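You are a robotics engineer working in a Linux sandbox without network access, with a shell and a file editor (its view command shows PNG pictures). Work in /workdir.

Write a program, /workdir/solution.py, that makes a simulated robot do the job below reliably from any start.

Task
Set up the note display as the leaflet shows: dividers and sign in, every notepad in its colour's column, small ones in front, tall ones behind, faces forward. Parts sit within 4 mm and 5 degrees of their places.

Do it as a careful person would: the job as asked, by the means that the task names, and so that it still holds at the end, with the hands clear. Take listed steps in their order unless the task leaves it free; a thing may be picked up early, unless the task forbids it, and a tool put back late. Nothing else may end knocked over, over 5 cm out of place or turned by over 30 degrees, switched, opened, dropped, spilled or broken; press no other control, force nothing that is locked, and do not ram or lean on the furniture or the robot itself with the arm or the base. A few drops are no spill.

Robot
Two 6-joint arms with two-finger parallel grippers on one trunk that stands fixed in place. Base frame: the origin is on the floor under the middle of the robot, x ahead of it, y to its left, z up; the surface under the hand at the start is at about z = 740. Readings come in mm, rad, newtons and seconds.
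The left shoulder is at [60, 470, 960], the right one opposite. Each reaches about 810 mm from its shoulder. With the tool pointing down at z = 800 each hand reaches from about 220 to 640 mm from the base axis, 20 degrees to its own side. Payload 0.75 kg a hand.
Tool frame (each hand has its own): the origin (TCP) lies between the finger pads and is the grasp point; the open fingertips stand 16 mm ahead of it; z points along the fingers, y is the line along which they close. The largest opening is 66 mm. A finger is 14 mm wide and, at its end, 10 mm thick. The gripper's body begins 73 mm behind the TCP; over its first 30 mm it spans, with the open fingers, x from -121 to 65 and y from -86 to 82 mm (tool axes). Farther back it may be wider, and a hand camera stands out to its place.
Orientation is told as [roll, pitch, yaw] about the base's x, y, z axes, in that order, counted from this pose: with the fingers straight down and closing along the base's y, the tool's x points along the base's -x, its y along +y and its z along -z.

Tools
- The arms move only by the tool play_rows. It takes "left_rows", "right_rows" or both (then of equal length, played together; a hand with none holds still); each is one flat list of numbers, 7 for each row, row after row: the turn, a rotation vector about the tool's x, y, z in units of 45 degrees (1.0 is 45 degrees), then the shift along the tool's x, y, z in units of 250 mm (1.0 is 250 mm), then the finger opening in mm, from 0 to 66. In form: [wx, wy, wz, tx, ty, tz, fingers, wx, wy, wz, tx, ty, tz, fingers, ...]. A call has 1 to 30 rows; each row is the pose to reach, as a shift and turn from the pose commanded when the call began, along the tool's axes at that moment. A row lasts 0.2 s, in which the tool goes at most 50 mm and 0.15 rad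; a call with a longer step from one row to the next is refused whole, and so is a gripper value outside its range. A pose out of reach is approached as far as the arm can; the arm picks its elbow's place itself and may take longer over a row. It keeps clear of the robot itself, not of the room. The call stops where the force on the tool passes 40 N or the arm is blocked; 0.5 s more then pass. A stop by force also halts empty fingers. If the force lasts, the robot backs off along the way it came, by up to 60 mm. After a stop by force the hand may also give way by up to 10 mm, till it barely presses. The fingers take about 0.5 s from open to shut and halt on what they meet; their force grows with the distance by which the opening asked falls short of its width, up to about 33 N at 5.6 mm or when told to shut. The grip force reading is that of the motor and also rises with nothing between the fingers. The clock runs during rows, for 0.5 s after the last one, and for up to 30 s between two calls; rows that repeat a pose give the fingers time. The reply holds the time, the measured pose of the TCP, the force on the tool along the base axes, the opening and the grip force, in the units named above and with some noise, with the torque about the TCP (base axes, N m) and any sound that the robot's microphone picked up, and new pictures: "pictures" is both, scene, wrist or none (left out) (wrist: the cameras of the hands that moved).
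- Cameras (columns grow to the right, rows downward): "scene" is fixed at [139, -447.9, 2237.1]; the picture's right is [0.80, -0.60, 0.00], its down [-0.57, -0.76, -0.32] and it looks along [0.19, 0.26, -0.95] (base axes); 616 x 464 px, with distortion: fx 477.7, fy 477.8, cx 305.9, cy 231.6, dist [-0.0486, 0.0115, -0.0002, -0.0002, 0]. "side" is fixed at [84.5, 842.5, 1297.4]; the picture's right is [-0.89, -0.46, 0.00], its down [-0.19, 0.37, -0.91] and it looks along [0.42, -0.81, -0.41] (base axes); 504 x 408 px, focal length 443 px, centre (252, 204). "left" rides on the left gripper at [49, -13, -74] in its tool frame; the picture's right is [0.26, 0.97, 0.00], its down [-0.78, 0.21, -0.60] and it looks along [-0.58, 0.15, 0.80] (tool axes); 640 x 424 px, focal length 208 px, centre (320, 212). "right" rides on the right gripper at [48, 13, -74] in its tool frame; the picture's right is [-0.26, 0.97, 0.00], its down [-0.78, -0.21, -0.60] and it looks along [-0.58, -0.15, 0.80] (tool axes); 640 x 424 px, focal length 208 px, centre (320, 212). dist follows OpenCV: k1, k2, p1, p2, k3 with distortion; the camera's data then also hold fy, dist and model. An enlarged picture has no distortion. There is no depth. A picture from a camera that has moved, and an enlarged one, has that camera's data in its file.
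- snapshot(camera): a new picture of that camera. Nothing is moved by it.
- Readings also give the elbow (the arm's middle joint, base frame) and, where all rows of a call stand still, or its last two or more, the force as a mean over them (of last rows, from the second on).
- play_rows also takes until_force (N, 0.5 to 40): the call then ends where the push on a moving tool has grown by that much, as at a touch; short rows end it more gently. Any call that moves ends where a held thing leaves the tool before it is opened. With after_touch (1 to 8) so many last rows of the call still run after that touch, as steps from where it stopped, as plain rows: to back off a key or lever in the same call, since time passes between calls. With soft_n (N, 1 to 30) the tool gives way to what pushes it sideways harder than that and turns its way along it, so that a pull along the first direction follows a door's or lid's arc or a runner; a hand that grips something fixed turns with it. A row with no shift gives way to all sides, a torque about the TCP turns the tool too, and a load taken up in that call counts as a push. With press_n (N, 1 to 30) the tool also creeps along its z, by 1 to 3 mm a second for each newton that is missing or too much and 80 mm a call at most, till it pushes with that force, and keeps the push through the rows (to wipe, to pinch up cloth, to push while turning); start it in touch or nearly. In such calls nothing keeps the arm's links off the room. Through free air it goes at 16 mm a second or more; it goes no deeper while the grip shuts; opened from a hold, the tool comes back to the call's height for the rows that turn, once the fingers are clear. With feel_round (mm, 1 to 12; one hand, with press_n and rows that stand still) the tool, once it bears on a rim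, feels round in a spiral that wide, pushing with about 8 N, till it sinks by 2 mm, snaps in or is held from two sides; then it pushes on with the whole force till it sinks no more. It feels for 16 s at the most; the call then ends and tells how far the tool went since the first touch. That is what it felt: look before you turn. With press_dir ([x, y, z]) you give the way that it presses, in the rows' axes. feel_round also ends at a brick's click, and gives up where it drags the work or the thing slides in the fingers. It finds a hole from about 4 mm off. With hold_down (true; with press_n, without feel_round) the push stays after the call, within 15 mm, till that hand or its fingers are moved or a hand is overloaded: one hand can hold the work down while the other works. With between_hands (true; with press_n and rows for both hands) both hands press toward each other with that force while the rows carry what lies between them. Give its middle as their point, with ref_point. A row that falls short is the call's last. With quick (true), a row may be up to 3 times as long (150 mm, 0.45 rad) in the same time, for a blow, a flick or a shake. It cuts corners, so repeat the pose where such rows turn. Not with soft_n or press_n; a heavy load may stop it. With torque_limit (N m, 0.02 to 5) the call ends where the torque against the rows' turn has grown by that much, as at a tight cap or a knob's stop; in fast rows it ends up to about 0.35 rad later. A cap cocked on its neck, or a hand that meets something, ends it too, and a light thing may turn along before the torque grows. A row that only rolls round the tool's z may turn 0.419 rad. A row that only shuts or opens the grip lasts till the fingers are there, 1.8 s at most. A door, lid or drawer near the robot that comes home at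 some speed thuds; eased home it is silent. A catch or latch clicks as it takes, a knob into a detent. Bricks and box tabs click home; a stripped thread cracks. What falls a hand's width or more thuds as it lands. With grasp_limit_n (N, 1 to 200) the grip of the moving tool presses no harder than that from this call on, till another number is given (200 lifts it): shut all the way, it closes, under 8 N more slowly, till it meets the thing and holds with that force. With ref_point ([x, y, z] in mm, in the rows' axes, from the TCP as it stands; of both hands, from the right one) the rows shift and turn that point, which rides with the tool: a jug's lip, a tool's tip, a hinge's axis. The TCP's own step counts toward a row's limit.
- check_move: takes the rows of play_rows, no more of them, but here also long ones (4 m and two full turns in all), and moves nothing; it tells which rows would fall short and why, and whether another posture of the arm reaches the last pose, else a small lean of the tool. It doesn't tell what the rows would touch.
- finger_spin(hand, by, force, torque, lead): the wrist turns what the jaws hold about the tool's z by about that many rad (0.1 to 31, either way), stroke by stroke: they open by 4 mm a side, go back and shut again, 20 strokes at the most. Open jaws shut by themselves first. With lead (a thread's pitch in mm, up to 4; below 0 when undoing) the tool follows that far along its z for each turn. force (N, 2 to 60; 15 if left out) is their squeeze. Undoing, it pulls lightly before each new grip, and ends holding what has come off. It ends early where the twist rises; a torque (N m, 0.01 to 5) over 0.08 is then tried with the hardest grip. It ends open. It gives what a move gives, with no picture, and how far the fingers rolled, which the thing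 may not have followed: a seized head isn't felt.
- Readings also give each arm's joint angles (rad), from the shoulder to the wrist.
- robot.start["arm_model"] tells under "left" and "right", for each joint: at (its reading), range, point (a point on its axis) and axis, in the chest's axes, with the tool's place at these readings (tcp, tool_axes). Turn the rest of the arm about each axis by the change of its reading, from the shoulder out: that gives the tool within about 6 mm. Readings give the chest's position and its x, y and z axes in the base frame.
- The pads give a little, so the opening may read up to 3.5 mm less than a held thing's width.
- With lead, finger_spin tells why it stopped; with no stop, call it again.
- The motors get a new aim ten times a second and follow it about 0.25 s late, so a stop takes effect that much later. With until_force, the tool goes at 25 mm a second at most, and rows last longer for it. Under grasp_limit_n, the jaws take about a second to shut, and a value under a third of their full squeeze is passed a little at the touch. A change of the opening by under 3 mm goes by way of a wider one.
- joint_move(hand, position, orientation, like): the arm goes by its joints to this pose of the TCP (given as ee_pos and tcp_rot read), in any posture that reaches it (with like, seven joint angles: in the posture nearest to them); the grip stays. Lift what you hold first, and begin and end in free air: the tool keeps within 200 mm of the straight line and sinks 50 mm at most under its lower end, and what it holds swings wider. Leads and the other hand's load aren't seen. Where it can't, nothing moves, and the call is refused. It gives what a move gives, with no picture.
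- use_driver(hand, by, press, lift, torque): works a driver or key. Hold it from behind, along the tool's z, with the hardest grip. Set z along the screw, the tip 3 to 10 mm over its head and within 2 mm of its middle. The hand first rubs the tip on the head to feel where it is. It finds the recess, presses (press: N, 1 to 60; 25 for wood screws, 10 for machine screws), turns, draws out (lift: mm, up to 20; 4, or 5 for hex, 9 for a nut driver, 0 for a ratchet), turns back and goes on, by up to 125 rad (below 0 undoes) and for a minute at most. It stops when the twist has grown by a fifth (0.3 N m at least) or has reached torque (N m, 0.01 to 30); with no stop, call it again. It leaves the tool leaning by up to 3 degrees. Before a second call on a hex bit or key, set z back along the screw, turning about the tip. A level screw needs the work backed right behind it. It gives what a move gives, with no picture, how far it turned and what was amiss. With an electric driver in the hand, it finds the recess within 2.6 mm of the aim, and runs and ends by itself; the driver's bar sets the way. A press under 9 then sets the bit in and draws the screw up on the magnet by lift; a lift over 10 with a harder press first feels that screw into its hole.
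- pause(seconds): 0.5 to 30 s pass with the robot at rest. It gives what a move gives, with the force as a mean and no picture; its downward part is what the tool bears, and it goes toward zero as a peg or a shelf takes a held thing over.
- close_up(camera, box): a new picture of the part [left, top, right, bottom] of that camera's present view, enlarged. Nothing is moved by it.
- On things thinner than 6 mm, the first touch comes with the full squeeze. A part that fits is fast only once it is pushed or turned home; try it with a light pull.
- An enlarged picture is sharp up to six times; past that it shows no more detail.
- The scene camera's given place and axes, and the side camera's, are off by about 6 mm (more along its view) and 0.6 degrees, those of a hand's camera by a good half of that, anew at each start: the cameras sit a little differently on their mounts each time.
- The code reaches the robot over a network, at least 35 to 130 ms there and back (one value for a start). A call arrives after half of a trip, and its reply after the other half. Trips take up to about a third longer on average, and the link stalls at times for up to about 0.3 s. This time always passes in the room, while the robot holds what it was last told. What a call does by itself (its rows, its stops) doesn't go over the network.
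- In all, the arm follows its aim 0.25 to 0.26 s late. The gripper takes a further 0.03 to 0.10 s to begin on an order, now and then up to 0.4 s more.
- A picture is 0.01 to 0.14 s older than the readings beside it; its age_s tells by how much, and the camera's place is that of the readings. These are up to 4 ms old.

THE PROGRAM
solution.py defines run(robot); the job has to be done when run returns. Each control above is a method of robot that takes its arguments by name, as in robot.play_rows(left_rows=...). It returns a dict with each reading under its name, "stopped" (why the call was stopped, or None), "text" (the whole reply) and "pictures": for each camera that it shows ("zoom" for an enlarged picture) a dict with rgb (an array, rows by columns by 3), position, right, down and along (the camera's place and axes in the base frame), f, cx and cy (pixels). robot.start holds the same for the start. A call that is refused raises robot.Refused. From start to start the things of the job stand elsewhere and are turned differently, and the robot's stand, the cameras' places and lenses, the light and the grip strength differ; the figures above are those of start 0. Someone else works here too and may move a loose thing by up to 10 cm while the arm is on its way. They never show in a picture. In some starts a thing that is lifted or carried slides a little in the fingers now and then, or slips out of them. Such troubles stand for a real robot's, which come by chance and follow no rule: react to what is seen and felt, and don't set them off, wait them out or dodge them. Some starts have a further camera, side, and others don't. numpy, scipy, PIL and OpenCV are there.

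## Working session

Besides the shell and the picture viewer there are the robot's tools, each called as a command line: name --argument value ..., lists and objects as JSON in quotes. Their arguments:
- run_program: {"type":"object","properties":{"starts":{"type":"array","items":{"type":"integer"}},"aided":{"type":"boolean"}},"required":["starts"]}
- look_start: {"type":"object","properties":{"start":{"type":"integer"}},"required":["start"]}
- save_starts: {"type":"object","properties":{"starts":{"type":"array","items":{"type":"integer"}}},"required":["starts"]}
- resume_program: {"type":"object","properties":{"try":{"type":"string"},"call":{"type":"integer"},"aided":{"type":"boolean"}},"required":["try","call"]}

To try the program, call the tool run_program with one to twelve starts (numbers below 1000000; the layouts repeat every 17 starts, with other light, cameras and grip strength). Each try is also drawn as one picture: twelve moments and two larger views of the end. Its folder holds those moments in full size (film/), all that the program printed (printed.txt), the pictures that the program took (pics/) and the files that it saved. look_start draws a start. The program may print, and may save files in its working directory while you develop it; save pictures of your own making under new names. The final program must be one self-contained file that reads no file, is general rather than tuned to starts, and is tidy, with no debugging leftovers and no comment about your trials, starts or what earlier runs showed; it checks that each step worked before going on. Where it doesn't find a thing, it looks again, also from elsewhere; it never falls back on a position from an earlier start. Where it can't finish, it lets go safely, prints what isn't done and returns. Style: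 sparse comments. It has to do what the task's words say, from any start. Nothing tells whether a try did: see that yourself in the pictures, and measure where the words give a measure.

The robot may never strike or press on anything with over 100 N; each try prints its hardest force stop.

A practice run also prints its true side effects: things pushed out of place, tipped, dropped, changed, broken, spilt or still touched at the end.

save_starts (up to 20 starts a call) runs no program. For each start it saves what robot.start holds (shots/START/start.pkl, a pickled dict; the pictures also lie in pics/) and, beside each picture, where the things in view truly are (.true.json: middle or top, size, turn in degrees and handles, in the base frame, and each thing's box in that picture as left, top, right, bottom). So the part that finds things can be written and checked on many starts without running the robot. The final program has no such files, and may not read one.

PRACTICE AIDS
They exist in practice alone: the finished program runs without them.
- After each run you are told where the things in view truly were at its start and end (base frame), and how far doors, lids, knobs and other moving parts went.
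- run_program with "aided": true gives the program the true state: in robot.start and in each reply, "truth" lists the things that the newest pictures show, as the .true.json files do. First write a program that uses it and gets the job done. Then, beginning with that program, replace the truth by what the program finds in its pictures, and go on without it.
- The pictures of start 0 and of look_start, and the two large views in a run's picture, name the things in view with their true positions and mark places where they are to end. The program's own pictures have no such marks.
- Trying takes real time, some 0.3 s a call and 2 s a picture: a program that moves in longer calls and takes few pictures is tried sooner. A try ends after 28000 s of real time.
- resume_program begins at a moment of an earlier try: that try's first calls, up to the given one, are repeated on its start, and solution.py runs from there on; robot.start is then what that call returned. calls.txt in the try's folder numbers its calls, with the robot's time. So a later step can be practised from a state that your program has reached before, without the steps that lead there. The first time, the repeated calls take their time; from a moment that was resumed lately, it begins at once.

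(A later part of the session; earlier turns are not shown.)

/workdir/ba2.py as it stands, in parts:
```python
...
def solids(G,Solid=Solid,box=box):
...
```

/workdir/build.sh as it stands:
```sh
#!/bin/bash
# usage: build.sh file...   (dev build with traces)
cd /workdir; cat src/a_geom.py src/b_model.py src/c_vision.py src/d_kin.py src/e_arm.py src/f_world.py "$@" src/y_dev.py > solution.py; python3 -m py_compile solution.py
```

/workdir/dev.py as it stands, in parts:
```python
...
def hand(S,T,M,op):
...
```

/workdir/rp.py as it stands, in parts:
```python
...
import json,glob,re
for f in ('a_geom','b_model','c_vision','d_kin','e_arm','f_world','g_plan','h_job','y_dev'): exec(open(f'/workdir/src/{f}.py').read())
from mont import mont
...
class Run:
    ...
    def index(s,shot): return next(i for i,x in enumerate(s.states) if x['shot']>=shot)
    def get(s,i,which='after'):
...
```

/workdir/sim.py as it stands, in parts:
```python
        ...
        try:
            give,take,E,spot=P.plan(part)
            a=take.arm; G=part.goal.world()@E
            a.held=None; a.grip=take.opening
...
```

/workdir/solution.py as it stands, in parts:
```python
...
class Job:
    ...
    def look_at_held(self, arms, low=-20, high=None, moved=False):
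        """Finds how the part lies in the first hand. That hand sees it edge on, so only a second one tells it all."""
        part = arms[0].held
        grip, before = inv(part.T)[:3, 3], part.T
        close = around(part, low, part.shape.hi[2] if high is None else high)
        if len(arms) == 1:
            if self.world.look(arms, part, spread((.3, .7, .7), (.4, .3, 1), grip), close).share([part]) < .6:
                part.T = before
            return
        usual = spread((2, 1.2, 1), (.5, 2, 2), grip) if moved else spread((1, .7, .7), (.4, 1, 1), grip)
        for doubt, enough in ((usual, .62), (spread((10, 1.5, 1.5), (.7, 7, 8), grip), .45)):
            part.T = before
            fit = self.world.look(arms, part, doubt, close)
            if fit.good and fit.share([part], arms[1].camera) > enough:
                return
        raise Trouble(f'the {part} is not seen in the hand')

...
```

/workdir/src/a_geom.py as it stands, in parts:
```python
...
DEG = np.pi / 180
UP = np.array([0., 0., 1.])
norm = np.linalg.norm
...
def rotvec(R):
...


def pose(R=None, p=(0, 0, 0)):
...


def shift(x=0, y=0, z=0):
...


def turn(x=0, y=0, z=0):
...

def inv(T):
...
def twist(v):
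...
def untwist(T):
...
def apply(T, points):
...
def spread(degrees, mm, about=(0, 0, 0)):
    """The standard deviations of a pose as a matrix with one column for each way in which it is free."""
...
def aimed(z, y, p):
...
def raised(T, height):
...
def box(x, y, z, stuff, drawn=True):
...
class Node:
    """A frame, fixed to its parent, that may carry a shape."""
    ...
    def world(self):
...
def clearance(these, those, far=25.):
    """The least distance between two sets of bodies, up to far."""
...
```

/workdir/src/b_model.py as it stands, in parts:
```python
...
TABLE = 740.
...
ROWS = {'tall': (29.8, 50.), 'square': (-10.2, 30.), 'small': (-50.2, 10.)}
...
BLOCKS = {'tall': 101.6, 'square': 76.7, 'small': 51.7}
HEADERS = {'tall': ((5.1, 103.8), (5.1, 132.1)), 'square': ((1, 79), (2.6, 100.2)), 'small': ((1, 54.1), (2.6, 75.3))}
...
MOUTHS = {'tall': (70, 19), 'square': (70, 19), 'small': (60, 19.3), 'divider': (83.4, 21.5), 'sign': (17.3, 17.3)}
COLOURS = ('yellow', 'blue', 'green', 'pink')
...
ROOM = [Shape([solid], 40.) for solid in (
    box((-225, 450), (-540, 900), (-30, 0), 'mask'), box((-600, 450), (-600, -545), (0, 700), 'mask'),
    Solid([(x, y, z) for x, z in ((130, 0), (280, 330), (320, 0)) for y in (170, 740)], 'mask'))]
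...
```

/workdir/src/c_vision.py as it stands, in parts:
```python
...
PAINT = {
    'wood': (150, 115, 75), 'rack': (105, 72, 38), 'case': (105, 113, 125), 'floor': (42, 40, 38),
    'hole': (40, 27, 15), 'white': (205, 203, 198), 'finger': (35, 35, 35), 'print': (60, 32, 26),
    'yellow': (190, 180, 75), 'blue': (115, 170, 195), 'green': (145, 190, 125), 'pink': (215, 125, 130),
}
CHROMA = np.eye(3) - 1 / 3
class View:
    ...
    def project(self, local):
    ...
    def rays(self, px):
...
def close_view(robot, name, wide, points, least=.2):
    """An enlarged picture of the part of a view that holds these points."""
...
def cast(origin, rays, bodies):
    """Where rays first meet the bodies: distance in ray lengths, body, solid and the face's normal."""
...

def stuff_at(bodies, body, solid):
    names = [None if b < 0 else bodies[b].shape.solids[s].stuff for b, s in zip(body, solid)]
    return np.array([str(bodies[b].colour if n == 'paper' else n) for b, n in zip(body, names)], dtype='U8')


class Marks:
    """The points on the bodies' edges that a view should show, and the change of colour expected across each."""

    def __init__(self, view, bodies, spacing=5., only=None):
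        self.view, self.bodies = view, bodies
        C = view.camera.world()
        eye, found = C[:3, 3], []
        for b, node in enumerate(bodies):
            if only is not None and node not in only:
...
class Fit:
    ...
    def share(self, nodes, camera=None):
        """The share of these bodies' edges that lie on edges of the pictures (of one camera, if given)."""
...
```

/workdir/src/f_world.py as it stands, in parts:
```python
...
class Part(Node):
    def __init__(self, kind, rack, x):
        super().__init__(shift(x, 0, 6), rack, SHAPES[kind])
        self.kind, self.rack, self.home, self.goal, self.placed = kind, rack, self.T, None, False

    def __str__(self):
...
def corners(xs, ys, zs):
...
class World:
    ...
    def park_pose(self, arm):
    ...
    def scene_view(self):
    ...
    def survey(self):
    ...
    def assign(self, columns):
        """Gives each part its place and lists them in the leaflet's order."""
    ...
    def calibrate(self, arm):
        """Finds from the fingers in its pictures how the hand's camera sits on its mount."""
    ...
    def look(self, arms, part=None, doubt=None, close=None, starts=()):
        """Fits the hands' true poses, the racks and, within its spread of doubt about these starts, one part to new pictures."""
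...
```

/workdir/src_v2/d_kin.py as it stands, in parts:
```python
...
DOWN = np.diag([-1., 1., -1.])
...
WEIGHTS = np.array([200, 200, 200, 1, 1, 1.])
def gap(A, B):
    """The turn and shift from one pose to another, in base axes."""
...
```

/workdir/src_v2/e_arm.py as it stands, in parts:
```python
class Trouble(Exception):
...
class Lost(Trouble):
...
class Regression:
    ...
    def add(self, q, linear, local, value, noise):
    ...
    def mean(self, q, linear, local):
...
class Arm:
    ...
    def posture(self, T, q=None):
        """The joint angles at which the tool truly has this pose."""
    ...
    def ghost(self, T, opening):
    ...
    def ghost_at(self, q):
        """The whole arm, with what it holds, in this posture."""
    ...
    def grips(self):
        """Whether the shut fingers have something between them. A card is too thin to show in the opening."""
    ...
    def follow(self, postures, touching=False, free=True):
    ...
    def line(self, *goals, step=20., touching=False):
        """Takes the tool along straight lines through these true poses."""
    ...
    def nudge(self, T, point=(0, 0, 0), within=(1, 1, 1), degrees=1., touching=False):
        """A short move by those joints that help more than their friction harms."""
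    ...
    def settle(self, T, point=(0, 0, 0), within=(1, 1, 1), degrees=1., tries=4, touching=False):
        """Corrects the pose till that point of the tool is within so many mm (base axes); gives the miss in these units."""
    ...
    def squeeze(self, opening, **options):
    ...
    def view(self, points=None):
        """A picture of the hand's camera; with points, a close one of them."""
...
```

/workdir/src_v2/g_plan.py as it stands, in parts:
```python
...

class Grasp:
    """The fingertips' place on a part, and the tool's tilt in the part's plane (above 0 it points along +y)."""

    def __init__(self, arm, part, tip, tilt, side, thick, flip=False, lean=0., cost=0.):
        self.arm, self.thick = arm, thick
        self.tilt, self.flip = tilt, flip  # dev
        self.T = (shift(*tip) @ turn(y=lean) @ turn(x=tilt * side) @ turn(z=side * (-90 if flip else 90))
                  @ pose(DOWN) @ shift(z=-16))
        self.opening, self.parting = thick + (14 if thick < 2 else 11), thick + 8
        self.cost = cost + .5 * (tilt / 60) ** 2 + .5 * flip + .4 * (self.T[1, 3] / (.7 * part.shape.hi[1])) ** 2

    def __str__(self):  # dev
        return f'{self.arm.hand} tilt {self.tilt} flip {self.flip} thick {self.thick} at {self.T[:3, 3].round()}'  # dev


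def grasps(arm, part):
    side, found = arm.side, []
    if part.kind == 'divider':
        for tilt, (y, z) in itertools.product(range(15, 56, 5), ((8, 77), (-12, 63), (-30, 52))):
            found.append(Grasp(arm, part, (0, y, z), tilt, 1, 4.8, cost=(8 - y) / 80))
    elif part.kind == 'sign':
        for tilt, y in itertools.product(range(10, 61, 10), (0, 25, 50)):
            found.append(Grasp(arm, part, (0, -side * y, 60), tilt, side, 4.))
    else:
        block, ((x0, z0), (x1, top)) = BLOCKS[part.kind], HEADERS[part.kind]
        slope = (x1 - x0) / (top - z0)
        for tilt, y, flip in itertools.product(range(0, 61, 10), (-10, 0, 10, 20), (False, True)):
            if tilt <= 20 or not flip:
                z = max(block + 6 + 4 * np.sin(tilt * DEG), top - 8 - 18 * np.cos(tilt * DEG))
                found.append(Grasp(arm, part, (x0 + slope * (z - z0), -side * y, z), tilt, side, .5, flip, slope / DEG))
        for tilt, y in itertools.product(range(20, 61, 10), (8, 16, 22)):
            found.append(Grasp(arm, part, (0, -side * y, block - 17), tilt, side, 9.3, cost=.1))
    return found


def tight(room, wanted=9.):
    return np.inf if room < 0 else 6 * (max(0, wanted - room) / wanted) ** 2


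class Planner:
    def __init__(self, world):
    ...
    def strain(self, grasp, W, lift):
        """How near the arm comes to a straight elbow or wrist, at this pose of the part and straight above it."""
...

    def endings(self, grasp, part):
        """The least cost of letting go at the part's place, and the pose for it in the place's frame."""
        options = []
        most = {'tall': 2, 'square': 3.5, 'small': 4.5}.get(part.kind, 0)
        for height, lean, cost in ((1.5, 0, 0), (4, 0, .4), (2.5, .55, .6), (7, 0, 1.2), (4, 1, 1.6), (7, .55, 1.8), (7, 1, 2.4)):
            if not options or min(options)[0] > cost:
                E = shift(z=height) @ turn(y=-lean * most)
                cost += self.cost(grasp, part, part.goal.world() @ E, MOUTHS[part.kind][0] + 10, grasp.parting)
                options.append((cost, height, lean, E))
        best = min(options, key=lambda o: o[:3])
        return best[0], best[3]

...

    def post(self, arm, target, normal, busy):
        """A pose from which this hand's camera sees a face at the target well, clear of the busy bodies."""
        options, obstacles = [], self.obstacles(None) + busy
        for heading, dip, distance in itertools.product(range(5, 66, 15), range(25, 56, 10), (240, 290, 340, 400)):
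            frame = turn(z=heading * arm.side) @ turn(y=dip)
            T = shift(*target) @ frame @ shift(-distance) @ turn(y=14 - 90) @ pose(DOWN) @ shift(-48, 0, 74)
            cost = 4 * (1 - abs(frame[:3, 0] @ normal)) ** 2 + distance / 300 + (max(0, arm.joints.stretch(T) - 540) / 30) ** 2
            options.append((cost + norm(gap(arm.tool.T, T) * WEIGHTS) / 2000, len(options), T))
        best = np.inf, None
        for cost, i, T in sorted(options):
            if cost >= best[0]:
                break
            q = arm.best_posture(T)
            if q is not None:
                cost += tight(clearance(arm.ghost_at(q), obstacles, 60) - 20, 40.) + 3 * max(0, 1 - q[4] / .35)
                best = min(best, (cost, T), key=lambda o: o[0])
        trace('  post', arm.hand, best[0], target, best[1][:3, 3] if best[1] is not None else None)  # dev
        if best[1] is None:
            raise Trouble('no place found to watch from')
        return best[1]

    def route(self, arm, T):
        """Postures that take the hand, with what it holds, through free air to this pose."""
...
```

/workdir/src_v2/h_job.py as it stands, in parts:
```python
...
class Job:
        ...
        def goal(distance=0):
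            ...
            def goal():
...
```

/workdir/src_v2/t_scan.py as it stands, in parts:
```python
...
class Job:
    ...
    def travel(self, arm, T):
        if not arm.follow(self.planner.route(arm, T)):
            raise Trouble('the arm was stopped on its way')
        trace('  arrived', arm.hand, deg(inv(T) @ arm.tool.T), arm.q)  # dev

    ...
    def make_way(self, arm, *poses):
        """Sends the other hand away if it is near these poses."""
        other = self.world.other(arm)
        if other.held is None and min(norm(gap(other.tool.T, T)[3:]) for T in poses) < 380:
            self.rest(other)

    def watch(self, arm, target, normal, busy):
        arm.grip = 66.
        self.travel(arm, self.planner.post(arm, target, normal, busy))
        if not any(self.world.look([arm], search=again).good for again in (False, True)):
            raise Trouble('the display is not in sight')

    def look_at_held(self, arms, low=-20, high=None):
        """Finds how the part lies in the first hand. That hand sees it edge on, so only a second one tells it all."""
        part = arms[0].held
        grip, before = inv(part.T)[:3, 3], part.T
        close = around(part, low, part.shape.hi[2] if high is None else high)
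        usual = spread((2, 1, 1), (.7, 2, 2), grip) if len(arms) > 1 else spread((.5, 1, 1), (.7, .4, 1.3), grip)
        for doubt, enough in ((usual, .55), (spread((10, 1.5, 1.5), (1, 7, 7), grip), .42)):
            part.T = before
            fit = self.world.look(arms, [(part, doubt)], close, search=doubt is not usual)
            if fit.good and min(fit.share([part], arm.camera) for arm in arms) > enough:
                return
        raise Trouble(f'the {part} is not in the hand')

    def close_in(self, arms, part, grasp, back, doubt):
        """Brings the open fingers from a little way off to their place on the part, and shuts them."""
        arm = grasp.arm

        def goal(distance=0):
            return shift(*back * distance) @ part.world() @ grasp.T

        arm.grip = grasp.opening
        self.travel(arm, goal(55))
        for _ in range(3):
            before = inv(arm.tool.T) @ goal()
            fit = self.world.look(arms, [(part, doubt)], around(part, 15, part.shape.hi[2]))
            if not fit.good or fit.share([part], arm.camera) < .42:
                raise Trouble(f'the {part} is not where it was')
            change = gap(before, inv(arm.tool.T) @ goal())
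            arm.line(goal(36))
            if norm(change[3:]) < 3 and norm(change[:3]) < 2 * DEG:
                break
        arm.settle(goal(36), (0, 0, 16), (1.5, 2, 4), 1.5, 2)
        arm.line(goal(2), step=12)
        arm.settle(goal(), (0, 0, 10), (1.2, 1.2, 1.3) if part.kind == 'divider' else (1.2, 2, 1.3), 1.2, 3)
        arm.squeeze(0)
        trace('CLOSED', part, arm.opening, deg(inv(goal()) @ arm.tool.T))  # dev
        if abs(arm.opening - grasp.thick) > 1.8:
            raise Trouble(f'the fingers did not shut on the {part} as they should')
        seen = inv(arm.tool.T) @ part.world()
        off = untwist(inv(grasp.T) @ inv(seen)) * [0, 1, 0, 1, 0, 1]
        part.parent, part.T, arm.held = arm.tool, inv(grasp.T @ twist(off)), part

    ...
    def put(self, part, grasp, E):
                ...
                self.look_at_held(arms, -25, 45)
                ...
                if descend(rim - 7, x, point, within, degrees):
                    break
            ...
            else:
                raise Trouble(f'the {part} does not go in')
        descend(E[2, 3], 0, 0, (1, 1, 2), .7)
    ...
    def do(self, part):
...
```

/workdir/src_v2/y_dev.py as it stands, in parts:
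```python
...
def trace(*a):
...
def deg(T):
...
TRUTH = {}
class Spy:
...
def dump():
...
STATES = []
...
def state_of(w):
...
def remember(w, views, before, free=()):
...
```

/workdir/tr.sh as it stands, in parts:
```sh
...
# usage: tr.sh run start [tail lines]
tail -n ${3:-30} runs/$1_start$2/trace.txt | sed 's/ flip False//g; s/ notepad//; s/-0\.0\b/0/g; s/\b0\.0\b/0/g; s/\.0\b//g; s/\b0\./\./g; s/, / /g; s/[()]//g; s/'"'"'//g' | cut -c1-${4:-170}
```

```bash
cd /workdir; python3 - <<'E'
s=open('src/g_plan.py').read()
i=s.index("class Grasp:"); j=s.index("def tight(")
s=s[:i]+'''class Grasp:
    """The tool's pose in a part's frame, and the part's thickness there."""

    def __init__(self, arm, T, thick, cost=0.):
        self.arm, self.T, self.thick, self.cost = arm, T, thick, cost
        self.opening, self.parting = thick + (14 if thick < 2 else 11), thick + 8
        self.entry = self.exit = self.ending = None


def pinch(arm, tip, tilt, roll, thick, cost, lean=0.):
    """A grasp across the part's thickness; above 0 its tilt points the fingers along the part's y."""
    T = shift(*tip) @ turn(y=lean) @ turn(x=tilt) @ turn(z=roll) @ pose(DOWN) @ shift(z=-16)
    return Grasp(arm, T, thick, cost)


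def header_pinch(arm, part, y, tilt, roll, cost):
    (x0, z0), (x1, top) = HEADERS[part.kind]
    slope = (x1 - x0) / (top - z0)
    z = max(BLOCKS[part.kind] + 6 + 4 * abs(np.sin(tilt * DEG)), top - 8 - 18 * np.cos(tilt * DEG))
    return pinch(arm, (x0 + slope * (z - z0), y, z), tilt, roll, .5, cost, slope / DEG)


def usual_grasps(arm, part):
    """Grasps from above and from the arm's own side."""
    side, found = arm.side, []
    if part.kind == 'divider':
        for tilt, (y, z) in itertools.product(range(15, 56, 5), ((8, 77), (-12, 63), (-30, 52))):
            found.append(pinch(arm, (0, y, z), tilt, 90, 4.8, (8 - y) / 80))
    elif part.kind == 'sign':
        for tilt, y in itertools.product(range(10, 61, 10), (0, 25, 50)):
            found.append(pinch(arm, (0, -side * y, 60), side * tilt, side * 90, 4., 0))
    else:
        for tilt, y in itertools.product(range(0, 61, 10), (-10, 0, 10, 20)):
            found += [header_pinch(arm, part, -side * y, side * tilt, side * roll, .5 * (roll < 0))
                      for roll in ((90, -90) if tilt <= 20 else (90,))]
        for tilt, y in itertools.product(range(20, 61, 10), (8, 16, 22)):
            found.append(pinch(arm, (0, -side * y, BLOCKS[part.kind] - 17), side * tilt, side * 90, 9.3, .1))
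    for grasp in found:
        grasp.cost += .5 * (np.arccos(-grasp.T[2, 2]) / (60 * DEG)) ** 2 + .4 * (grasp.T[1, 3] / (.7 * part.shape.hi[1])) ** 2
    return found


def odd_grasps(arm, part):
    """Grasps from all round."""
    plate, found = part.shape.solids[0], []
    middle, rims = plate.points.mean(0), plate.planes[np.abs(plate.planes[:, 0]) < .5]
    for tilt in range(0, 360, 20):
        across, way = turn(x=tilt)[:3, 1], -turn(x=tilt)[:3, 2]
        for offset in np.abs((plate.points - middle) @ across).max() * np.array([-.55, 0, .55]):
            start, slope = middle + offset * across, rims[:, :3] @ way
            tip = start + way * (22 - ((rims[:, :3] @ start + rims[:, 3])[slope < -1e-6] / slope[slope < -1e-6]).min())
            if (rims[:, :3] @ tip + rims[:, 3]).max() < -8:
                cost = .8 + (norm(tip - middle) / 60) ** 2
                found += [pinch(arm, tip, tilt, roll, 2 * plate.points[:, 0].max() + .1, cost) for roll in (90, -90)]
    if part.kind in ROWS:
        found += [header_pinch(arm, part, y, tilt, roll, 1.2)
                  for y, tilt, roll in itertools.product((-20, 0, 20), range(-60, 61, 20), (90, -90))]
    return found


'''+s[j:]
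i=s.index("    def endings("); j=s.index("    def post(")
s=s[:i]+'''    def picking(self, grasp, part):
        """The cost of taking the part so where it is. Sets the ways in and out."""
        W, arm = part.world(), grasp.arm
        cost = self.cost(grasp, part, W, 50, grasp.opening)
        if np.isfinite(cost):
            cost += self.strain(grasp, W, 50)
        grasp.entry, grasp.exit = UP, 45 * UP
        if part.parent is part.rack or not np.isfinite(cost):
            return cost
        T, obstacles, back = W @ grasp.T, self.obstacles(part), -(W @ grasp.T)[:3, 2]
        ways = [way / norm(way) for way in (UP, back, UP + back, W[:3, 2], W[:3, 0] + UP, UP - W[:3, 0]) if way[2] > .1]
        rooms = [min(clearance(arm.ghost(shift(*way * d) @ T, grasp.opening), obstacles, 10) for d in (15, 32, 55))
                 if abs(way @ T[:3, 1]) < .1 and way @ back > .4 else -1 for way in ways]
        grasp.entry, cost = ways[np.argmax(rooms)], cost + tight(max(rooms)) / 2
        options = []
        for way in ways:
            rooms = []
            while len(rooms) < 11 and (len(rooms) < 4 or rooms[-1] < 9):
                M = shift(*way * 11 * (len(rooms) + 1))
                rooms.append(clearance(arm.ghost(M @ T, grasp.thick) + [Node(M @ W, None, part.shape)], obstacles, 10))
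            far = arm.joints.stretch(M @ T) > 605
            options.append((max(0, -min(rooms)) + .3 * max(0, 5 - rooms[-1]) + 1 - way[2] + 5 * far, len(options), M[:3, 3]))
        grasp.exit = min(options)[2]
        return cost + min(options)[0]

    def putting(self, grasp, part):
        """The least cost of letting go at the part's place. Sets the part's pose for it, in the place's frame."""
        options, lift = [], MOUTHS[part.kind][0] + 10
        most = {'tall': 2, 'square': 3.5, 'small': 4.5}.get(part.kind, 0)
        for height, lean, cost in ((1.5, 0, 0), (4, 0, .4), (2.5, .55, .6), (7, 0, 1.2), (4, 1, 1.6), (7, .55, 1.8), (7, 1, 2.4)):
            if not options or min(options)[0] > cost:
                E = shift(z=height) @ turn(y=-lean * most)
                options.append((cost + self.cost(grasp, part, part.goal.world() @ E, lift, grasp.parting), len(options), E))
        cost, i, grasp.ending = min(options)
        return cost + self.strain(grasp, part.goal.world() @ grasp.ending, lift) if np.isfinite(cost) else cost

    def meeting(self, part, give, take):
        """The cost of passing the part on between these grasps, and its pose for that."""
        a, b = give.arm.ghost(give.T, give.opening + 6), take.arm.ghost(take.T, take.opening + 6)
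        cost = tight(clearance(a, b, 24) - 6, 18.)
        if not np.isfinite(cost):
            return cost, None
        left, right = (g.T[:3, 2] for g in sorted((give, take), key=lambda g: g.arm.side))
        level, options = inv(aimed(-left - right, right - left, (0, 0, 0))), []
        if norm(rotvec(level)) < 21 * DEG:
            level = np.eye(4)
        for x, y, z, roll, pitch in itertools.product((-135, -100), (-60, -20, 20), (245, 285), (0, -20, 20), (0, -30, 30)):
            W = (shift(self.world.display.T[0, 3] + x, y, TABLE + z) @ turn(x=roll) @ turn(y=pitch) @ level
                 @ shift(*-(give.T + take.T)[:3, 3] / 2))
            stretch = max(g.arm.joints.stretch(W @ g.T) for g in (give, take))
            extra = (max(0, stretch - 520) / 30) ** 2 + .3 * (z > 245) + .1 * (x < -100) + .7 * bool(roll) + .7 * bool(pitch)
            options.append((extra, len(options), W))
        best = np.inf, None
        for extra, i, W in sorted(options)[:40:1 if level[2, 2] > .999 else 2]:
            if cost + extra >= best[0]:
                break
            extra += sum(max(self.strain(g, W @ g.T @ shift(z=z) @ inv(g.T), 0) for z in (0, -55)) for g in (give, take))
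            bodies = [Node(W, None, part.shape)] + [n for g in (give, take) for n in g.arm.ghost(W @ g.T, g.opening)]
            if cost + extra < best[0] and clearance(bodies, self.obstacles(part)) > 20:
                best = cost + extra, W
        return best

    def chain(self, part, grasps, held):
        """The cheapest run of grasps from picking to putting. The costs are only worked out where they may matter."""
        own = np.array([g.cost for g in grasps])
        first, last, known = np.where(np.arange(len(own)) > 0, np.inf, 0) if held else own.copy(), 0 * own, {}
        ways, tips, sides = (np.array(v) for v in zip(*((g.T[:3, 2], apply(g.T, (0, 0, 8)), g.arm.side) for g in grasps)))
        angle = np.arccos(np.clip(ways @ ways.T, -1, 1)) / DEG
        links = np.where((sides[:, None] != sides) & (np.abs(angle - 105) < 56) & (norm(tips[:, None] - tips, axis=2) > 20),
                         3 + own + (np.maximum(0, np.abs(angle - 100) - 25) / 25) ** 2, np.inf)
        last[[apply(g.T, (0, 0, -60))[2] < .75 * part.shape.hi[2] for g in grasps]] = np.inf
        while sum(len(key) == 3 for key in known) < 150:
            to_go = [last]
            for _ in range(3):
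                to_go.append((links + to_go[-1]).min(1))
            passes, i = divmod((first + to_go).argmin(), len(own))
            total, run = first[i] + to_go[passes][i], [i]
            if total > 40:
                break
            for k in reversed(range(passes)):
                run.append((links[run[-1]] + to_go[k]).argmin())
            if not held and ('pick', i) not in known:
                first[i] += known.setdefault(('pick', i), self.picking(grasps[i], part))
            elif ('put', run[-1]) not in known:
                last[run[-1]] += known.setdefault(('put', run[-1]), self.putting(grasps[run[-1]], part))
            else:
                new = next(((a, b) for a, b in zip(run, run[1:]) if ('pass', a, b) not in known), None)
                if new is None:
                    return total, [grasps[k] for k in run], [known['pass', a, b][1] for a, b in zip(run, run[1:])]
                links[new] += known.setdefault(('pass', *new), self.meeting(part, *(grasps[k] for k in new)))[0]
        return np.inf, None, None

    def plan(self, part):
        """The grasps to take the part through, from the present one if it is held, and its poses for passing it on."""
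        held = [Grasp(arm, inv(part.T), arm.opening + .3) for arm in self.world.arms if arm.held is part]
        grasps, best = held + [g for arm in self.world.arms for g in usual_grasps(arm, part)], (np.inf,)
        if part.parent is not None:
            best = self.chain(part, grasps, held)
        if best[0] > 13:
            best = min(best, self.chain(part, grasps + [g for arm in self.world.arms for g in odd_grasps(arm, part)], held),
                       key=lambda b: b[0])
        if not np.isfinite(best[0]):
            raise Trouble(f'no grasp found for the {part}')
        trace('PLAN', part, best[0], *[describe(g) for g in best[1]], deg(best[1][-1].ending)[[1, 5]], *[W[:3, 3] for W in best[2]])  # dev
        return best[1:]

'''+s[j:]
open('src/g_plan.py','w').write(s)
open('src/y_dev.py','a').write('''def describe(g):
    z = g.T[:3, 2]
    return '|%s tilt %d lean %d roll %d th %.1f at %s' % (g.arm.hand[0], round(np.arctan2(z[1], -z[2]) / DEG), round(np.arcsin(z[0]) / DEG), np.sign(g.T[0, 1]), g.thick, apply(g.T, (0, 0, 16)).round().astype(int).tolist())
''')
s=open('sim.py').read()
s=s.replace("give,take,E,spot=P.plan(part)\n","gs,spots=P.plan(part); take=gs[-1]; E=take.ending\n")
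open('sim.py','w').write(s)
E
time python3 sim.py 3 | sed 's/ notepad//' | grep -v post | cut -c1-150
```

```text
start 3 [525. -90.]
PLAN divider 2.23 |r tilt 45 lean 0 roll -1 th 4.8 at [0, 8, 77] [0.0, 1.5]
PLAN divider 0.67 |r tilt 30 lean 0 roll -1 th 4.8 at [0, 8, 77] [0.0, 1.5]
PLAN divider 0.03 |r tilt 15 lean 0 roll -1 th 4.8 at [0, 8, 77] [0.0, 1.5]
PLAN yellow tall 4.73 |r tilt 40 lean 0 roll -1 th 0.5 at [5, -10, 110] |l tilt -60 lean 0 roll 1 th 0.5 at [5, 20, 115] [0.0, 1.5] [419.9, -66.8, 862
PLAN blue tall 6.09 |l tilt -60 lean 0 roll 1 th 0.5 at [5, 10, 115] |r tilt 50 lean 0 roll -1 th 0.5 at [5, -20, 113] [0.0, 1.5] [419.9, -55.8, 862.0
PLAN green tall 0.42 |r tilt 50 lean 0 roll -1 th 0.5 at [5, 10, 113] [0.0, 1.5]
PLAN pink tall 5.71 |l tilt -60 lean 0 roll 1 th 0.5 at [5, 20, 115] |r tilt 40 lean 0 roll -1 th 0.5 at [5, -10, 110] [0.0, 1.5] [419.9, -66.8, 862.2
PLAN yellow square 1.3 |l tilt -40 lean -3 roll 1 th 0.5 at [1, 20, 85] [-1.9, 2.5]
PLAN blue square 3.45 |r tilt 30 lean -4 roll -1 th 0.5 at [1, -20, 85] [-3.5, 4.0]
PLAN green square 6.98 |l tilt -50 lean -3 roll 1 th 0.5 at [2, 20, 86] |r tilt 20 lean -4 roll 1 th 0.5 at [1, -20, 84] [-3.5, 4.0] [387.6, -63.4, 88
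PLAN pink square 0.78 |r tilt 10 lean -4 roll -1 th 0.5 at [1, 0, 83] [-1.9, 2.5]
PLAN yellow small 5.01 |r tilt 40 lean -3 roll -1 th 0.5 at [1, -10, 60] |l tilt -60 lean -2 roll 1 th 0.5 at [2, 20, 61] [0.0, 1.5] [422.7, -66.8, 91
PLAN blue small 6.98 |l tilt -30 lean -4 roll 1 th 0.5 at [1, 20, 60] [-4.5, 4.0]
PLAN green small 1.54 |r tilt 0 lean -4 roll -1 th 0.5 at [1, 0, 58] [-2.5, 2.5]
PLAN pink small 1.4 |r tilt 60 lean -2 roll -1 th 0.5 at [2, -20, 61] [0.0, 1.5]
PLAN sign 5.15 |l tilt -30 lean 0 roll 1 th 4.0 at [0, 0, 60] |r tilt 60 lean 0 roll -1 th 4.0 at [0, -50, 60] [0.0, 1.5] [425.0, 47.9, 914.1]
real	0m18.124s
user	0m18.245s
sys	0m0.083s
```

```bash
cd /workdir; grep -n -A42 "^PLAN blue small" runs/018_start7/trace.txt | grep -v "look right" | sed 's/ flip False//g; s/ notepad//; s/-0\.0\b/0/g; s/\b0\.0\b/0/g; s/\.0\b//g; s/\b0\./\./g; s/, / /g; s/[()]//g' | cut -d- -f2- | cut -c1-130 | tail -24; head -1 <(grep "^PLAN blue small" runs/018_start7/trace.txt)
```

```text
  look left .73 [0 0 .1 .6 -.5 -.2] [.76 [-.2 0 .2 .1 -.2 -.1] 'T[-3.9 .4 -.9]'] 219
INHAND 22.4 [.2 .2 -.1 -.2 .8 -1.4] [.1 .1 .4 .7 .6 43.4]
  route left 80 40 2.69 16 [25 8.9]
  arrived left [.1 -.2 -.1 -.6 -.4 2.4] [1 .8 .9 .1 1.2 -.6]
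  post right 1.19 [372.9 -49.4 810] [198.5 -64.7 923.3]
  route right 40 40 3 32 [25 25]
  arrived right [0 0 -.1 .9 .1 1.4] [1.6 .3 1.9 -1 1.2 2]
  look left .73 [.1 .3 .2 -.2 .6 -.8] [.73 [-.3 -.1 .2 .1 .1 1.1] 'T[-.5 -.1 .2]'] 221
INHAND 22.3 [-.2 .1 .1 0 .9 -.3]
  settled 0 [0 0 .1 -.5 .4 -1.3]
  look left .52 [-.1 -.8 -.1 -1 1.9 1.2] [.73 [0 0 .1 -.1 .7 1.4] 'T[-.9 -.9 -3.4]'] 223
  look left .73 [-.2 .7 -.1 .6 -.6 -3.3] [.73 [-.1 0 -.1 0 -.1 -.1] 'T[-1.2 0 -.1]'] 225
  settled 3 [.2 -.4 .1 -.1 .2 -.2]
  DOWN 53 [-1 -4.6 -.4 -1.7 -2.9 62.4]
  look left .73 [0 .1 -.1 -.8 .4 -2.8] [.73 [-.1 0 0 0 0 .3] 'T[-1 -.9 .1]'] 227
BLOCKED 60 [-.9 -4.6 -.3 -1.3 -3 65.5]
  settled 0 [.1 0 0 -1 .8 -1.7]
  look left .7 [-.2 0 .1 -.7 -.2 -3.4] [.72 [.1 .1 0 0 -.3 -.9] 'T[-1.1 -.8 -.1]'] 229
  settled 1 [-.1 -.1 -.1 -.5 .9 1.3]
  DOWN 53 [-.1 -4.8 -.1 -1.1 -.5 57.8]
  look left .74 [0 .1 0 -.3 -.5 -.8] [.74 [-.1 0 -.1 -.1 .2 .5] 'T[-.7 -.8 .6]'] 231
BLOCKED 60 [0 -4.9 -.2 -1.8 -.3 59.1]
  settled 2 [-1 -.3 -.1 1.1 -2.6 .9]
  look left .74 [-.1 0 0 -.6 .5 -1.8] [.74 [0 0 0 0 0 .1] 'T[-.4 0 .7]'] 233
PLAN blue small notepad 2.78 | left tilt 10 flip False thick 0.5 at [ 3. 23. 74.] |  | [-4.5, 4.0] 
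```

```bash
cd /workdir; cat > src/c_search.py <<'E'


# ---------------------------------------------------------------- looking for a part that fell

class Clues:
    """For a view, where the known bodies don't account for its colours and those of a lost part do."""
    STEP = 3

    def __init__(self, view, bodies, stuffs):
        self.view = view
        xs, ys = (np.arange(1, n, self.STEP) for n in view.size)
        px = np.stack(np.meshgrid(xs, ys), 2)
        eye, self.rays = view.camera.world()[:3, 3], view.rays(px.reshape(-1, 2))
        depth, body, solid, normal = (np.concatenate(a) for a in zip(*(cast(eye, r, bodies) for r in np.array_split(self.rays, 8))))
        self.depth, known = depth.reshape(px.shape[:2]), stuff_at(bodies, body, solid).reshape(px.shape[:2])
        seen = np.log(cv2.blur(view.image, (2, 2))[px[..., 1], px[..., 0]] + 8)
        usual = {s: np.median(seen[known == s], 0) for s in PAINT if (known == s).sum() > 40}
        casts = [usual[s] - np.log(np.add(PAINT[s], 8)) for s in usual if s not in ('finger', 'hole', 'floor')]
        light = np.median(casts, 0) if casts else 0

        def misfit(s):
            d = seen - usual.get(s, np.log(np.add(PAINT[s], 8)) + light)
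            bright = d.mean(2)
            return (norm(d @ CHROMA, axis=2) / .07) ** 2 + np.where(bright > 0, bright / .3, bright / .45) ** 2

        def near(mask):
            return cv2.dilate(mask.astype(np.uint8), np.ones((3, 3))) > 0

        ground = np.min([np.where(near(known == s), misfit(s), 16) for s in PAINT], 0)
        blind = near(~np.isin(known, list(PAINT)) | (known == 'finger'))
        self.maps = np.array([np.where(blind, 0, np.clip((ground - np.minimum(misfit(s), 16)) / 6, -1, 1)) for s in stuffs], np.float32)

    def scale(self, point):
        """Cells for each mm at this point."""
        return self.view.f / self.STEP / apply(inv(self.view.camera.world()), point)[2]

    def spot(self, stuffs):
        """The area of the largest patch of these stuffs, and a point on what lies behind it."""
        strong = cv2.morphologyEx((self.maps[stuffs].max(0) > .6).astype(np.uint8), cv2.MORPH_OPEN, np.ones((2, 2)))
        area = strong * np.minimum(self.depth * self.STEP / self.view.f, 10) ** 2
        count, patches = cv2.connectedComponents(cv2.dilate(strong, np.ones((3, 3))))
        areas = np.bincount(patches.ravel(), area.ravel())
        cells = ((patches == areas.argmax()) & (strong > 0)).ravel()
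        if not cells.any():
            return 0., None
        return areas.max(), self.view.camera.world()[:3, 3] + self.rays[cells].mean(0) * np.median(self.depth.ravel()[cells])


def skin(part):
    """Points on a part's faces, with their areas as vectors and their stuffs."""
    points, areas, stuffs = [], [], []
    for solid in part.shape.solids:
        for plane in solid.planes:
            face = solid.points[np.abs(solid.points @ plane[:3] + plane[3]) < 1e-4]
            frame = np.linalg.svd(face - face.mean(0))[2][:2]
            flat = (face - face.mean(0)) @ frame.T
            cells = np.ceil(np.ptp(flat, axis=0) / 11)
            grid = np.array(list(itertools.product(*((np.arange(n) + .5) / n for n in cells)))) * np.ptp(flat, axis=0) + flat.min(0)
            for p in grid @ frame + face.mean(0):
                depths = [(s.planes @ np.r_[p + .05 * plane[:3], 1]).max() for s in part.shape.solids]
                if min(depths) > 0 and (solid.planes @ np.r_[p, 1]).max() < .01 and np.ptp(flat, axis=0).min() > 1:
                    points.append(p)
                    areas.append(plane[:3] * np.prod(np.ptp(flat, axis=0) / cells))
                    stuffs.append(part.colour if solid.stuff == 'paper' else solid.stuff)
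    return np.array(points), np.array(areas), stuffs


def outlines(part, clues, stuffs, near, count=5):
    """The poses about this point in which the part covers most of the clues, and least else."""
    rng, middle = np.random.default_rng(0), (part.shape.lo + part.shape.hi) / 2
    points, areas, names = skin(part)
    points, kinds = points - middle, np.array([stuffs.index(name) for name in names])

    def rate(turns, places, blur, some):
        R, total = turns.as_matrix().astype(np.float32), 0
        for clue in clues:
            C = clue.view.camera.world().astype(np.float32)
            M = (C[:3, :3].T @ R).transpose(0, 2, 1)
            local = points[some].astype(np.float32) @ M + ((places - C[:3, 3]) @ C[:3, :3]).astype(np.float32)[:, None]
            shown = np.maximum(0, -np.einsum('nki,nki->nk', areas[some].astype(np.float32) @ M, local)) / norm(local, axis=2)
            x, y = (np.clip(a / clue.STEP + 1, 0, n + 1).astype(np.int32)
                    for a, n in zip(np.moveaxis(clue.view.project(local), 2, 0), clue.depth.shape[::-1]))
            maps = np.array([np.pad(cv2.GaussianBlur(m, (0, 0), blur * clue.scale(near)), 1) for m in clue.maps])
            total = total + (shown * maps[kinds[some], y, x] * (local[..., 2] < np.pad(clue.depth, 1)[y, x] + blur)).sum(1)
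        sunk = TABLE - places[:, 2] - (R[:, 2] @ points[some].T).min(1)
        return total - 3000 / len(points) * len(some) * np.maximum(0, sunk / blur - .5) / 5

    turns = Rotation.random(30000, random_state=0)
    places = near + rng.normal(size=(len(turns), 3)) * 22 + 15 * UP
    order = np.argsort(-rate(turns, places, 7, np.arange(0, len(points), 3)))
    for keep, degrees, mm in ((240, 14, 9), (160, 10, 7), (100, 7, 5), (60, 5, 3.5), (40, 4, 2.5), (30, 3, 2), (24, 2, 1.5), (20, 1.5, 1)):
        each = 6000 // keep
        which = np.repeat(order[:keep], each)
        steps = rng.normal(size=(len(which), 6)) * (np.arange(len(which)) % each > 0)[:, None] * rng.uniform(.2, 1, (len(which), 1))
        turns, places = Rotation.from_rotvec(steps[:, :3] * degrees * DEG) * turns[which], places[which] + steps[:, 3:] * mm
        rating = rate(turns, places, max(mm / 2, 1.2), np.arange(0, len(points), 2 if mm > 4 else 1))
        order = rating.reshape(keep, each).argmax(1) + each * np.arange(keep)
        order = order[np.argsort(-rating[order])]
    kept = []
    for i in order:
        T = pose(turns[i].as_matrix(), places[i]) @ shift(*-middle)
        if len(kept) < count and all(norm(gap(T, other) * WEIGHTS) > 25 for other in kept):
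            kept.append(T)
    trace('  outlines', rating[order[[0, 1, 2, 5, 10]]].round())  # dev
    return kept
E
python3 - <<'E'
s=open('src/c_vision.py').read()
i=s.index("def stuff_at"); j=s.index("class Marks")
s=s[:i]+'''def stuff_at(bodies, body, solid):
    names = [[node.colour if s.stuff == 'paper' else s.stuff for s in node.shape.solids] for node in bodies] + [[None]]
    starts = np.cumsum([0] + [len(n) for n in names[:-1]])
    return np.array([str(name) for n in names for name in n], dtype='U8')[starts[body] + solid]


'''+s[j:]
open('src/c_vision.py','w').write(s)
s=open('src/b_model.py').read()
s=s.replace("box((-225, 450), (-540, 900), (-30, 0), 'mask')","box((-225, 450), (-540, 900), (-30, 0), 'wood')")
open('src/b_model.py','w').write(s)
for f in ('build.sh',):
    s=open(f).read().replace("src/c_vision.py","src/c_vision.py src/c_search.py"); open(f,'w').write(s)
for f in ('rp.py','sim.py'):
    s=open(f).read().replace("'c_vision',","'c_vision','c_search',"); open(f,'w').write(s)
E
cat > src/h_job.py <<'E'


# ---------------------------------------------------------------- the job

def around(part, low=None, high=None, margin=14):
    lo, hi = part.shape.lo, part.shape.hi
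    zs = lo[2] - margin if low is None else low, hi[2] + margin / 2 if high is None else high
    return lambda: apply(part.world(), corners((-margin, margin), (lo[1] - margin, hi[1] + margin), zs))


class Job:
    def __init__(self, robot):
        self.world = World(robot)
        self.planner = Planner(self.world)

    def travel(self, arm, T):
        if not arm.follow(self.planner.route(arm, T)):
            raise Trouble('the arm was stopped on its way')
        trace('  arrived', arm.hand, deg(inv(T) @ arm.tool.T), arm.q)  # dev

    def rest(self, arm):
        T = shift(270, -270 * arm.side, 1060) @ turn(x=25 * arm.side) @ turn(z=70 * arm.side) @ pose(DOWN)
        if norm(gap(arm.tool.T, T)[3:]) > 30:
            self.travel(arm, T)

    def make_way(self, arm, *poses):
        """Sends the other hand away if it is near these poses."""
        other = self.world.other(arm)
        if other.held is None and min(norm(gap(other.tool.T, T)[3:]) for T in poses) < 380:
            self.rest(other)

    def watch(self, arm, target, normal, busy):
        arm.grip = 66.
        self.travel(arm, self.planner.post(arm, target, normal, busy))
        if not any(self.world.look([arm]).good for _ in range(2)):
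            raise Trouble('the display is not in sight')

    def look_at_held(self, arms, low=None, high=None, moved=False):
        """Finds how the part lies in the first hand. That hand sees it edge on, so only a second one tells it all."""
        part = arms[0].held
        before, close = part.T, around(part, low, high)
        grip = apply(inv(before), (0, 0, 6))
        if len(arms) == 1:
            if self.world.look(arms, part, spread((.3, .7, .7), (.4, .3, 1), grip), close).share([part]) < .6:
                part.T = before
            return
        usual = spread((2, 1.2, 1), (.5, 2, 2), grip) if moved else spread((1, .7, .7), (.4, 1, 1), grip)
        swung = [before @ shift(*grip) @ turn(x=angle) @ shift(*-grip) for angle in range(-96, 97, 12)]
        for doubt, region, starts, enough in ((usual, close, [before], .66), (spread((5, 1.5, 1.5), (.7, 7, 8), grip), close, [before], .66),
                                              (spread((5, 2, 2), (1, 7, 8), grip), around(part, margin=45), swung, .5)):
            part.T = before
            fit = self.world.look(arms, part, doubt, region, starts)
            if fit.good and fit.share([part], arms[1].camera) > enough:
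                return
        part.T = before
        raise Lost(f'the {part} is not seen in the hand')

    def check_grasp(self, grasp, part):
        change = untwist(part.T @ grasp.T)
        trace('INHAND', grasp.arm.force, deg(inv(grasp.T) @ inv(part.T)))  # dev
        if norm(change[:3]) > 5 * DEG or norm(change[3:]) > 6:
            raise Trouble(f'the {part} has slid in the fingers')

    def close_in(self, arms, part, grasp, back, doubt):
        """Brings the open fingers from a little way off to their place on the part, and shuts them."""
        arm = grasp.arm

        def goal(distance=0):
            return shift(*back * distance) @ part.world() @ grasp.T

        arm.grip = grasp.opening
        self.travel(arm, goal(55))
        for _ in range(3):
            before = inv(arm.tool.T) @ goal()
            fit = self.world.look(arms, part, doubt, around(part))
            if not fit.good or fit.share([part], arm.camera) < .42:
                raise Trouble(f'the {part} is not where it was')
            change = gap(before, inv(arm.tool.T) @ goal())
            arm.line(goal(36))
            if norm(change[3:]) < 3 and norm(change[:3]) < 2 * DEG:
                break
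        across = np.abs(goal()[:3, 1]) ** 2
        arm.settle(goal(36), (0, 0, 16), 3 - 1.5 * across, 1.5, 2)
        arm.line(goal(2), step=12)
        arm.settle(goal(), (0, 0, 10), 1.4 - .6 * across, .8, 4)
        arm.squeeze(0)
        trace('CLOSED', part, arm.opening, arm.force, deg(inv(goal()) @ arm.tool.T))  # dev
        if abs(arm.opening - grasp.thick) > 1.8 or not arm.grips():
            raise Trouble(f'the fingers did not shut on the {part} as they should')
        off = untwist(inv(grasp.T) @ inv(part.world()) @ arm.tool.T) * [0, 1, 0, 1, 0, 1]
        part.parent, part.T, arm.held = arm.tool, inv(grasp.T @ twist(off)), part

    def pick(self, part, grasp):
        """Takes the part and draws it straight out of its slot, or away from what it leans on."""
        arm, racked = grasp.arm, part.parent is part.rack
        self.make_way(arm, part.world() @ grasp.T, arm.tool.T)
        doubt = spread((.3, 1.5, .7), (1, .7, .3)) if racked else spread(1, 1, part.shape.hi[2] / 2 * UP)
        self.close_in([arm], part, grasp, grasp.entry, doubt)
        within = (.7, 1.2, 5) if part.kind in ROWS else (1.2, .7, 5)
        for height in (11, 24, 45) if racked else ():
            def goal():
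                return raised(part.rack.T @ part.home, height) @ inv(part.T)

            arm.line(goal(), step=4)
            if height == 11:
                self.look_at_held([arm])
            if height < 45:
                arm.settle(goal(), part.T[:3, 3], within, 1., 3, touching=height < 20)
        if not racked:
            arm.line(shift(*grasp.exit) @ arm.tool.T, step=5, touching=True)
        self.look_at_held([arm])

    def pass_on(self, part, give, take, spot):
        giver, taker = give.arm, take.arm
        self.make_way(giver, spot @ give.T)
        self.travel(giver, spot @ inv(part.T))
        self.watch(taker, apply(spot, (0, 0, part.shape.hi[2] / 2)), spot[:3, 0], giver.ghost_at(giver.q))
        self.look_at_held([giver, taker], moved=True)
        self.check_grasp(give, part)
        self.close_in([taker, giver], part, take, -(part.world() @ take.T)[:3, 2], spread((.3, .7, .7), (.5, .4, .7), give.T[:3, 3]))
        giver.held = None
        giver.squeeze(give.opening + 6)
        giver.line(giver.tool.T @ shift(z=-75), step=15)

    def put(self, part, grasp):
        arm, E, (first, last) = grasp.arm, grasp.ending, MOUTHS[part.kind]
        arms = [arm, self.world.other(arm)]
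        forward = turn(z=90) if part.kind == 'divider' else np.eye(4)

        def goal(height, x=0.):
            return part.goal.world() @ forward @ shift(x, 0, height - E[2, 3]) @ inv(forward) @ E @ inv(part.T)

        def height():
            return apply(inv(part.goal.world()), part.world()[:3, 3])[2]

        def edge(y=0):
            return apply(part.T, (0, y, 0))

        def descend(to, x, point, within, degrees):
            arm.nudge(goal(to, x), edge(point), within, degrees, touching=True)
            trace('  DOWN', to, deg(inv(part.goal.world() @ forward) @ part.world() @ forward))  # dev
            return height() < to + 3.5

        if part.kind in ROWS:
            stages = [(first, -3.5, 0, (2, 1, 3), .8), (last, .3, 0, (.7, 1.2, 2.5), .7)]
        elif part.kind == 'divider':
            stages = [(rim, x, point, within, (.7, .7, .3)) for rim, x, point, within in (
                (first, -3, 50, (1.5, .3, 2.5)), (58.8, -3, 10, (1.5, .5, 3)), (38.9, -3, -30, (1.5, .5, 3)), (last, 0, -60, (.6, .5, 3)))]
        else:
            stages = [(first, 0, 0, (.4, .6, 2.5), (.5, .7, .2))]
        self.make_way(arm, goal(0), arm.tool.T)
        self.travel(arm, goal(first + 24, -5))
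        G = part.goal.world()
        self.watch(arms[1], raised(G, first)[:3, 3], G[:3, 0], arm.ghost_at(arm.q) + arm.ghost_at(arm.posture(goal(0))))
        self.look_at_held(arms, -40, moved=True)
        self.check_grasp(grasp, part)
        for rim, x, point, within, degrees in stages:
            for attempt in range(6):
                if height() > rim + 9:
                    arm.line(goal(rim + 5, min(x, -2.5) if part.kind in ROWS else x), step=8, touching=rim < first)
                arm.settle(goal(rim + 4, x), edge(point), within, degrees, 2, touching=rim < first)
                self.look_at_held(arms, -25, 45)
                arm.settle(goal(rim + 4, x), edge(point), within, degrees, 4, touching=rim < first)
                if descend(rim - 7, x, point, within, degrees):
                    break
                self.look_at_held(arms, -25, 45, moved=True)
                trace('BLOCKED', rim, deg(inv(part.goal.world() @ forward) @ part.world() @ forward))  # dev
                if height() < rim - 2.8:
                    break
                arm.line(goal(rim + 5, x), step=8, touching=True)
            else:
                raise Trouble(f'the {part} does not go in')
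        descend(E[2, 3], 0, 0, (1, 1, 2), .7)
        self.look_at_held(arms, 0)
        trace('RELEASE', deg(inv(part.goal.world()) @ part.world()))  # dev
        if height() > min(E[2, 3] + 5, last - 3):
            raise Trouble(f'the {part} does not go in')
        arm.held = None
        arm.squeeze(grasp.parting)
        part.parent, part.T = part.goal, np.eye(4)
        arm.line(raised(arm.tool.T, 45), step=12)
        fit = self.world.look(arms, part, spread((1, 3, 1), (1.5, 1.5, 3)), around(part, 0))
        trace('PLACED', part, fit.share([part]), deg(part.T))  # dev
        if fit.share([part]) < .55 or not part.seated():
            raise Trouble(f'the {part} does not stand right')
E
cat > src/t_drop.py <<'E'

    def park(self):
        for arm in self.world.arms:
            arm.grip = 66.
            self.travel(arm, self.world.park_pose(arm))

    def run(self):
        world = self.world
        world.survey()
        for arm in world.arms:
            world.calibrate(arm)
        for arm in world.arms:
            D = world.display.T
            self.watch(arm, apply(D, (-76, -40 * arm.side, 17)), D[:3, 0], world.other(arm).bodies)
            self.rest(arm)
        order = world.assign(COLOURS)
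        rng = np.random.default_rng(int(abs(world.racks[0].T[0, 3]) * 10))
        log = []
        for k in (0, 3 + rng.integers(4), 7 + rng.integers(4), 11 + rng.integers(4), 15, 3 + rng.integers(4), 7 + rng.integers(4)):
            part = order[k]
            if part.parent is not part.rack: continue
            try:
                grasps, spots = self.planner.plan(part)
                arm = grasps[0].arm
                try:
                    self.pick(part, grasps[0])
                    T = spots[0] if spots else raised(part.goal.world(), MOUTHS[part.kind][0] + 24)
                    path = self.planner.route(arm, T @ inv(part.T))
                    arm.follow(path[:max(1, int(len(path) * rng.uniform(.1, 1)))])
                except Lost as e:
                    trace('LOST', e)
                W = part.world(); arm.held = None
                arm.squeeze(12); arm.line(raised(arm.tool.T, 30))
                part.parent, part.T = None, shift(z=-900)
                self.park()
                TRUTH['log'] = []
                wide = world.scene_view()
                views = [close_view(world.robot, 'scene', wide, corners(W[0, 3] + np.array([-170, 170]), W[1, 3] + np.array([-170, 170]), (TABLE, TABLE + 100)))]
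                cands = [t for t in TRUTH['log'][0] if part.kind in t['name'] and not any(norm(np.array(t['centre']) - c) < 15 for c in
                         [apply(p.world(), (0, 0, p.shape.hi[2] / 2)) for p in world.parts] + [x[2]['centre'] for x in log])]
                t = min(cands, key=lambda t: norm(t['centre'][:2] - W[:2, 3]))
                c = np.array(t['centre'])
                trace('DROP', part, W[:3, 3], t)
                for a in world.arms:
                    try:
                        self.watch(a, c, UP, world.other(a).bodies)
                        fit = world.look([a], close=lambda: c + corners((-90, 90), (-90, 90), (-40, 60)))
                        views += fit.views
                    except Trouble as e:
                        trace('TROUBLE', e)
                remember(world, views, state_of(world))
                log.append((len(STATES) - 1, world.parts.index(part), t, W))
                pickle.dump(log, open('drops.pkl', 'wb')); dump()
                for a in world.arms: self.rest(a)
            except Trouble as e:
                trace('TROUBLE', e)
                for a in world.arms: a.held = None
                part.parent, part.T = None, shift(z=-900)


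def run(robot):
    robot = Spy(robot)
    Job(robot).run()
    dump()
E
python3 - <<'E'
s=open('src/f_world.py').read()
s=s.replace('''        self.kind, self.rack, self.home, self.goal, self.placed = kind, rack, self.T, None, False
''','''        self.kind, self.rack, self.home, self.goal = kind, rack, self.T, None

    def near(self, T, degrees, mm):
        """Whether the part's turn and its middle are so near to those of this pose."""
        M, middle = inv(T) @ self.world(), (self.shape.lo + self.shape.hi) / 2
        return norm(rotvec(M)) < degrees * DEG and norm(apply(M, middle) - middle) < mm

    def seated(self):
        return self.parent is self.goal and self.near(self.goal.world(), 3.5, 3.6)
''')
open('src/f_world.py','w').write(s)
E
./build.sh src/g_plan.py src/h_job.py src/t_drop.py
```

```text
(no output)
```

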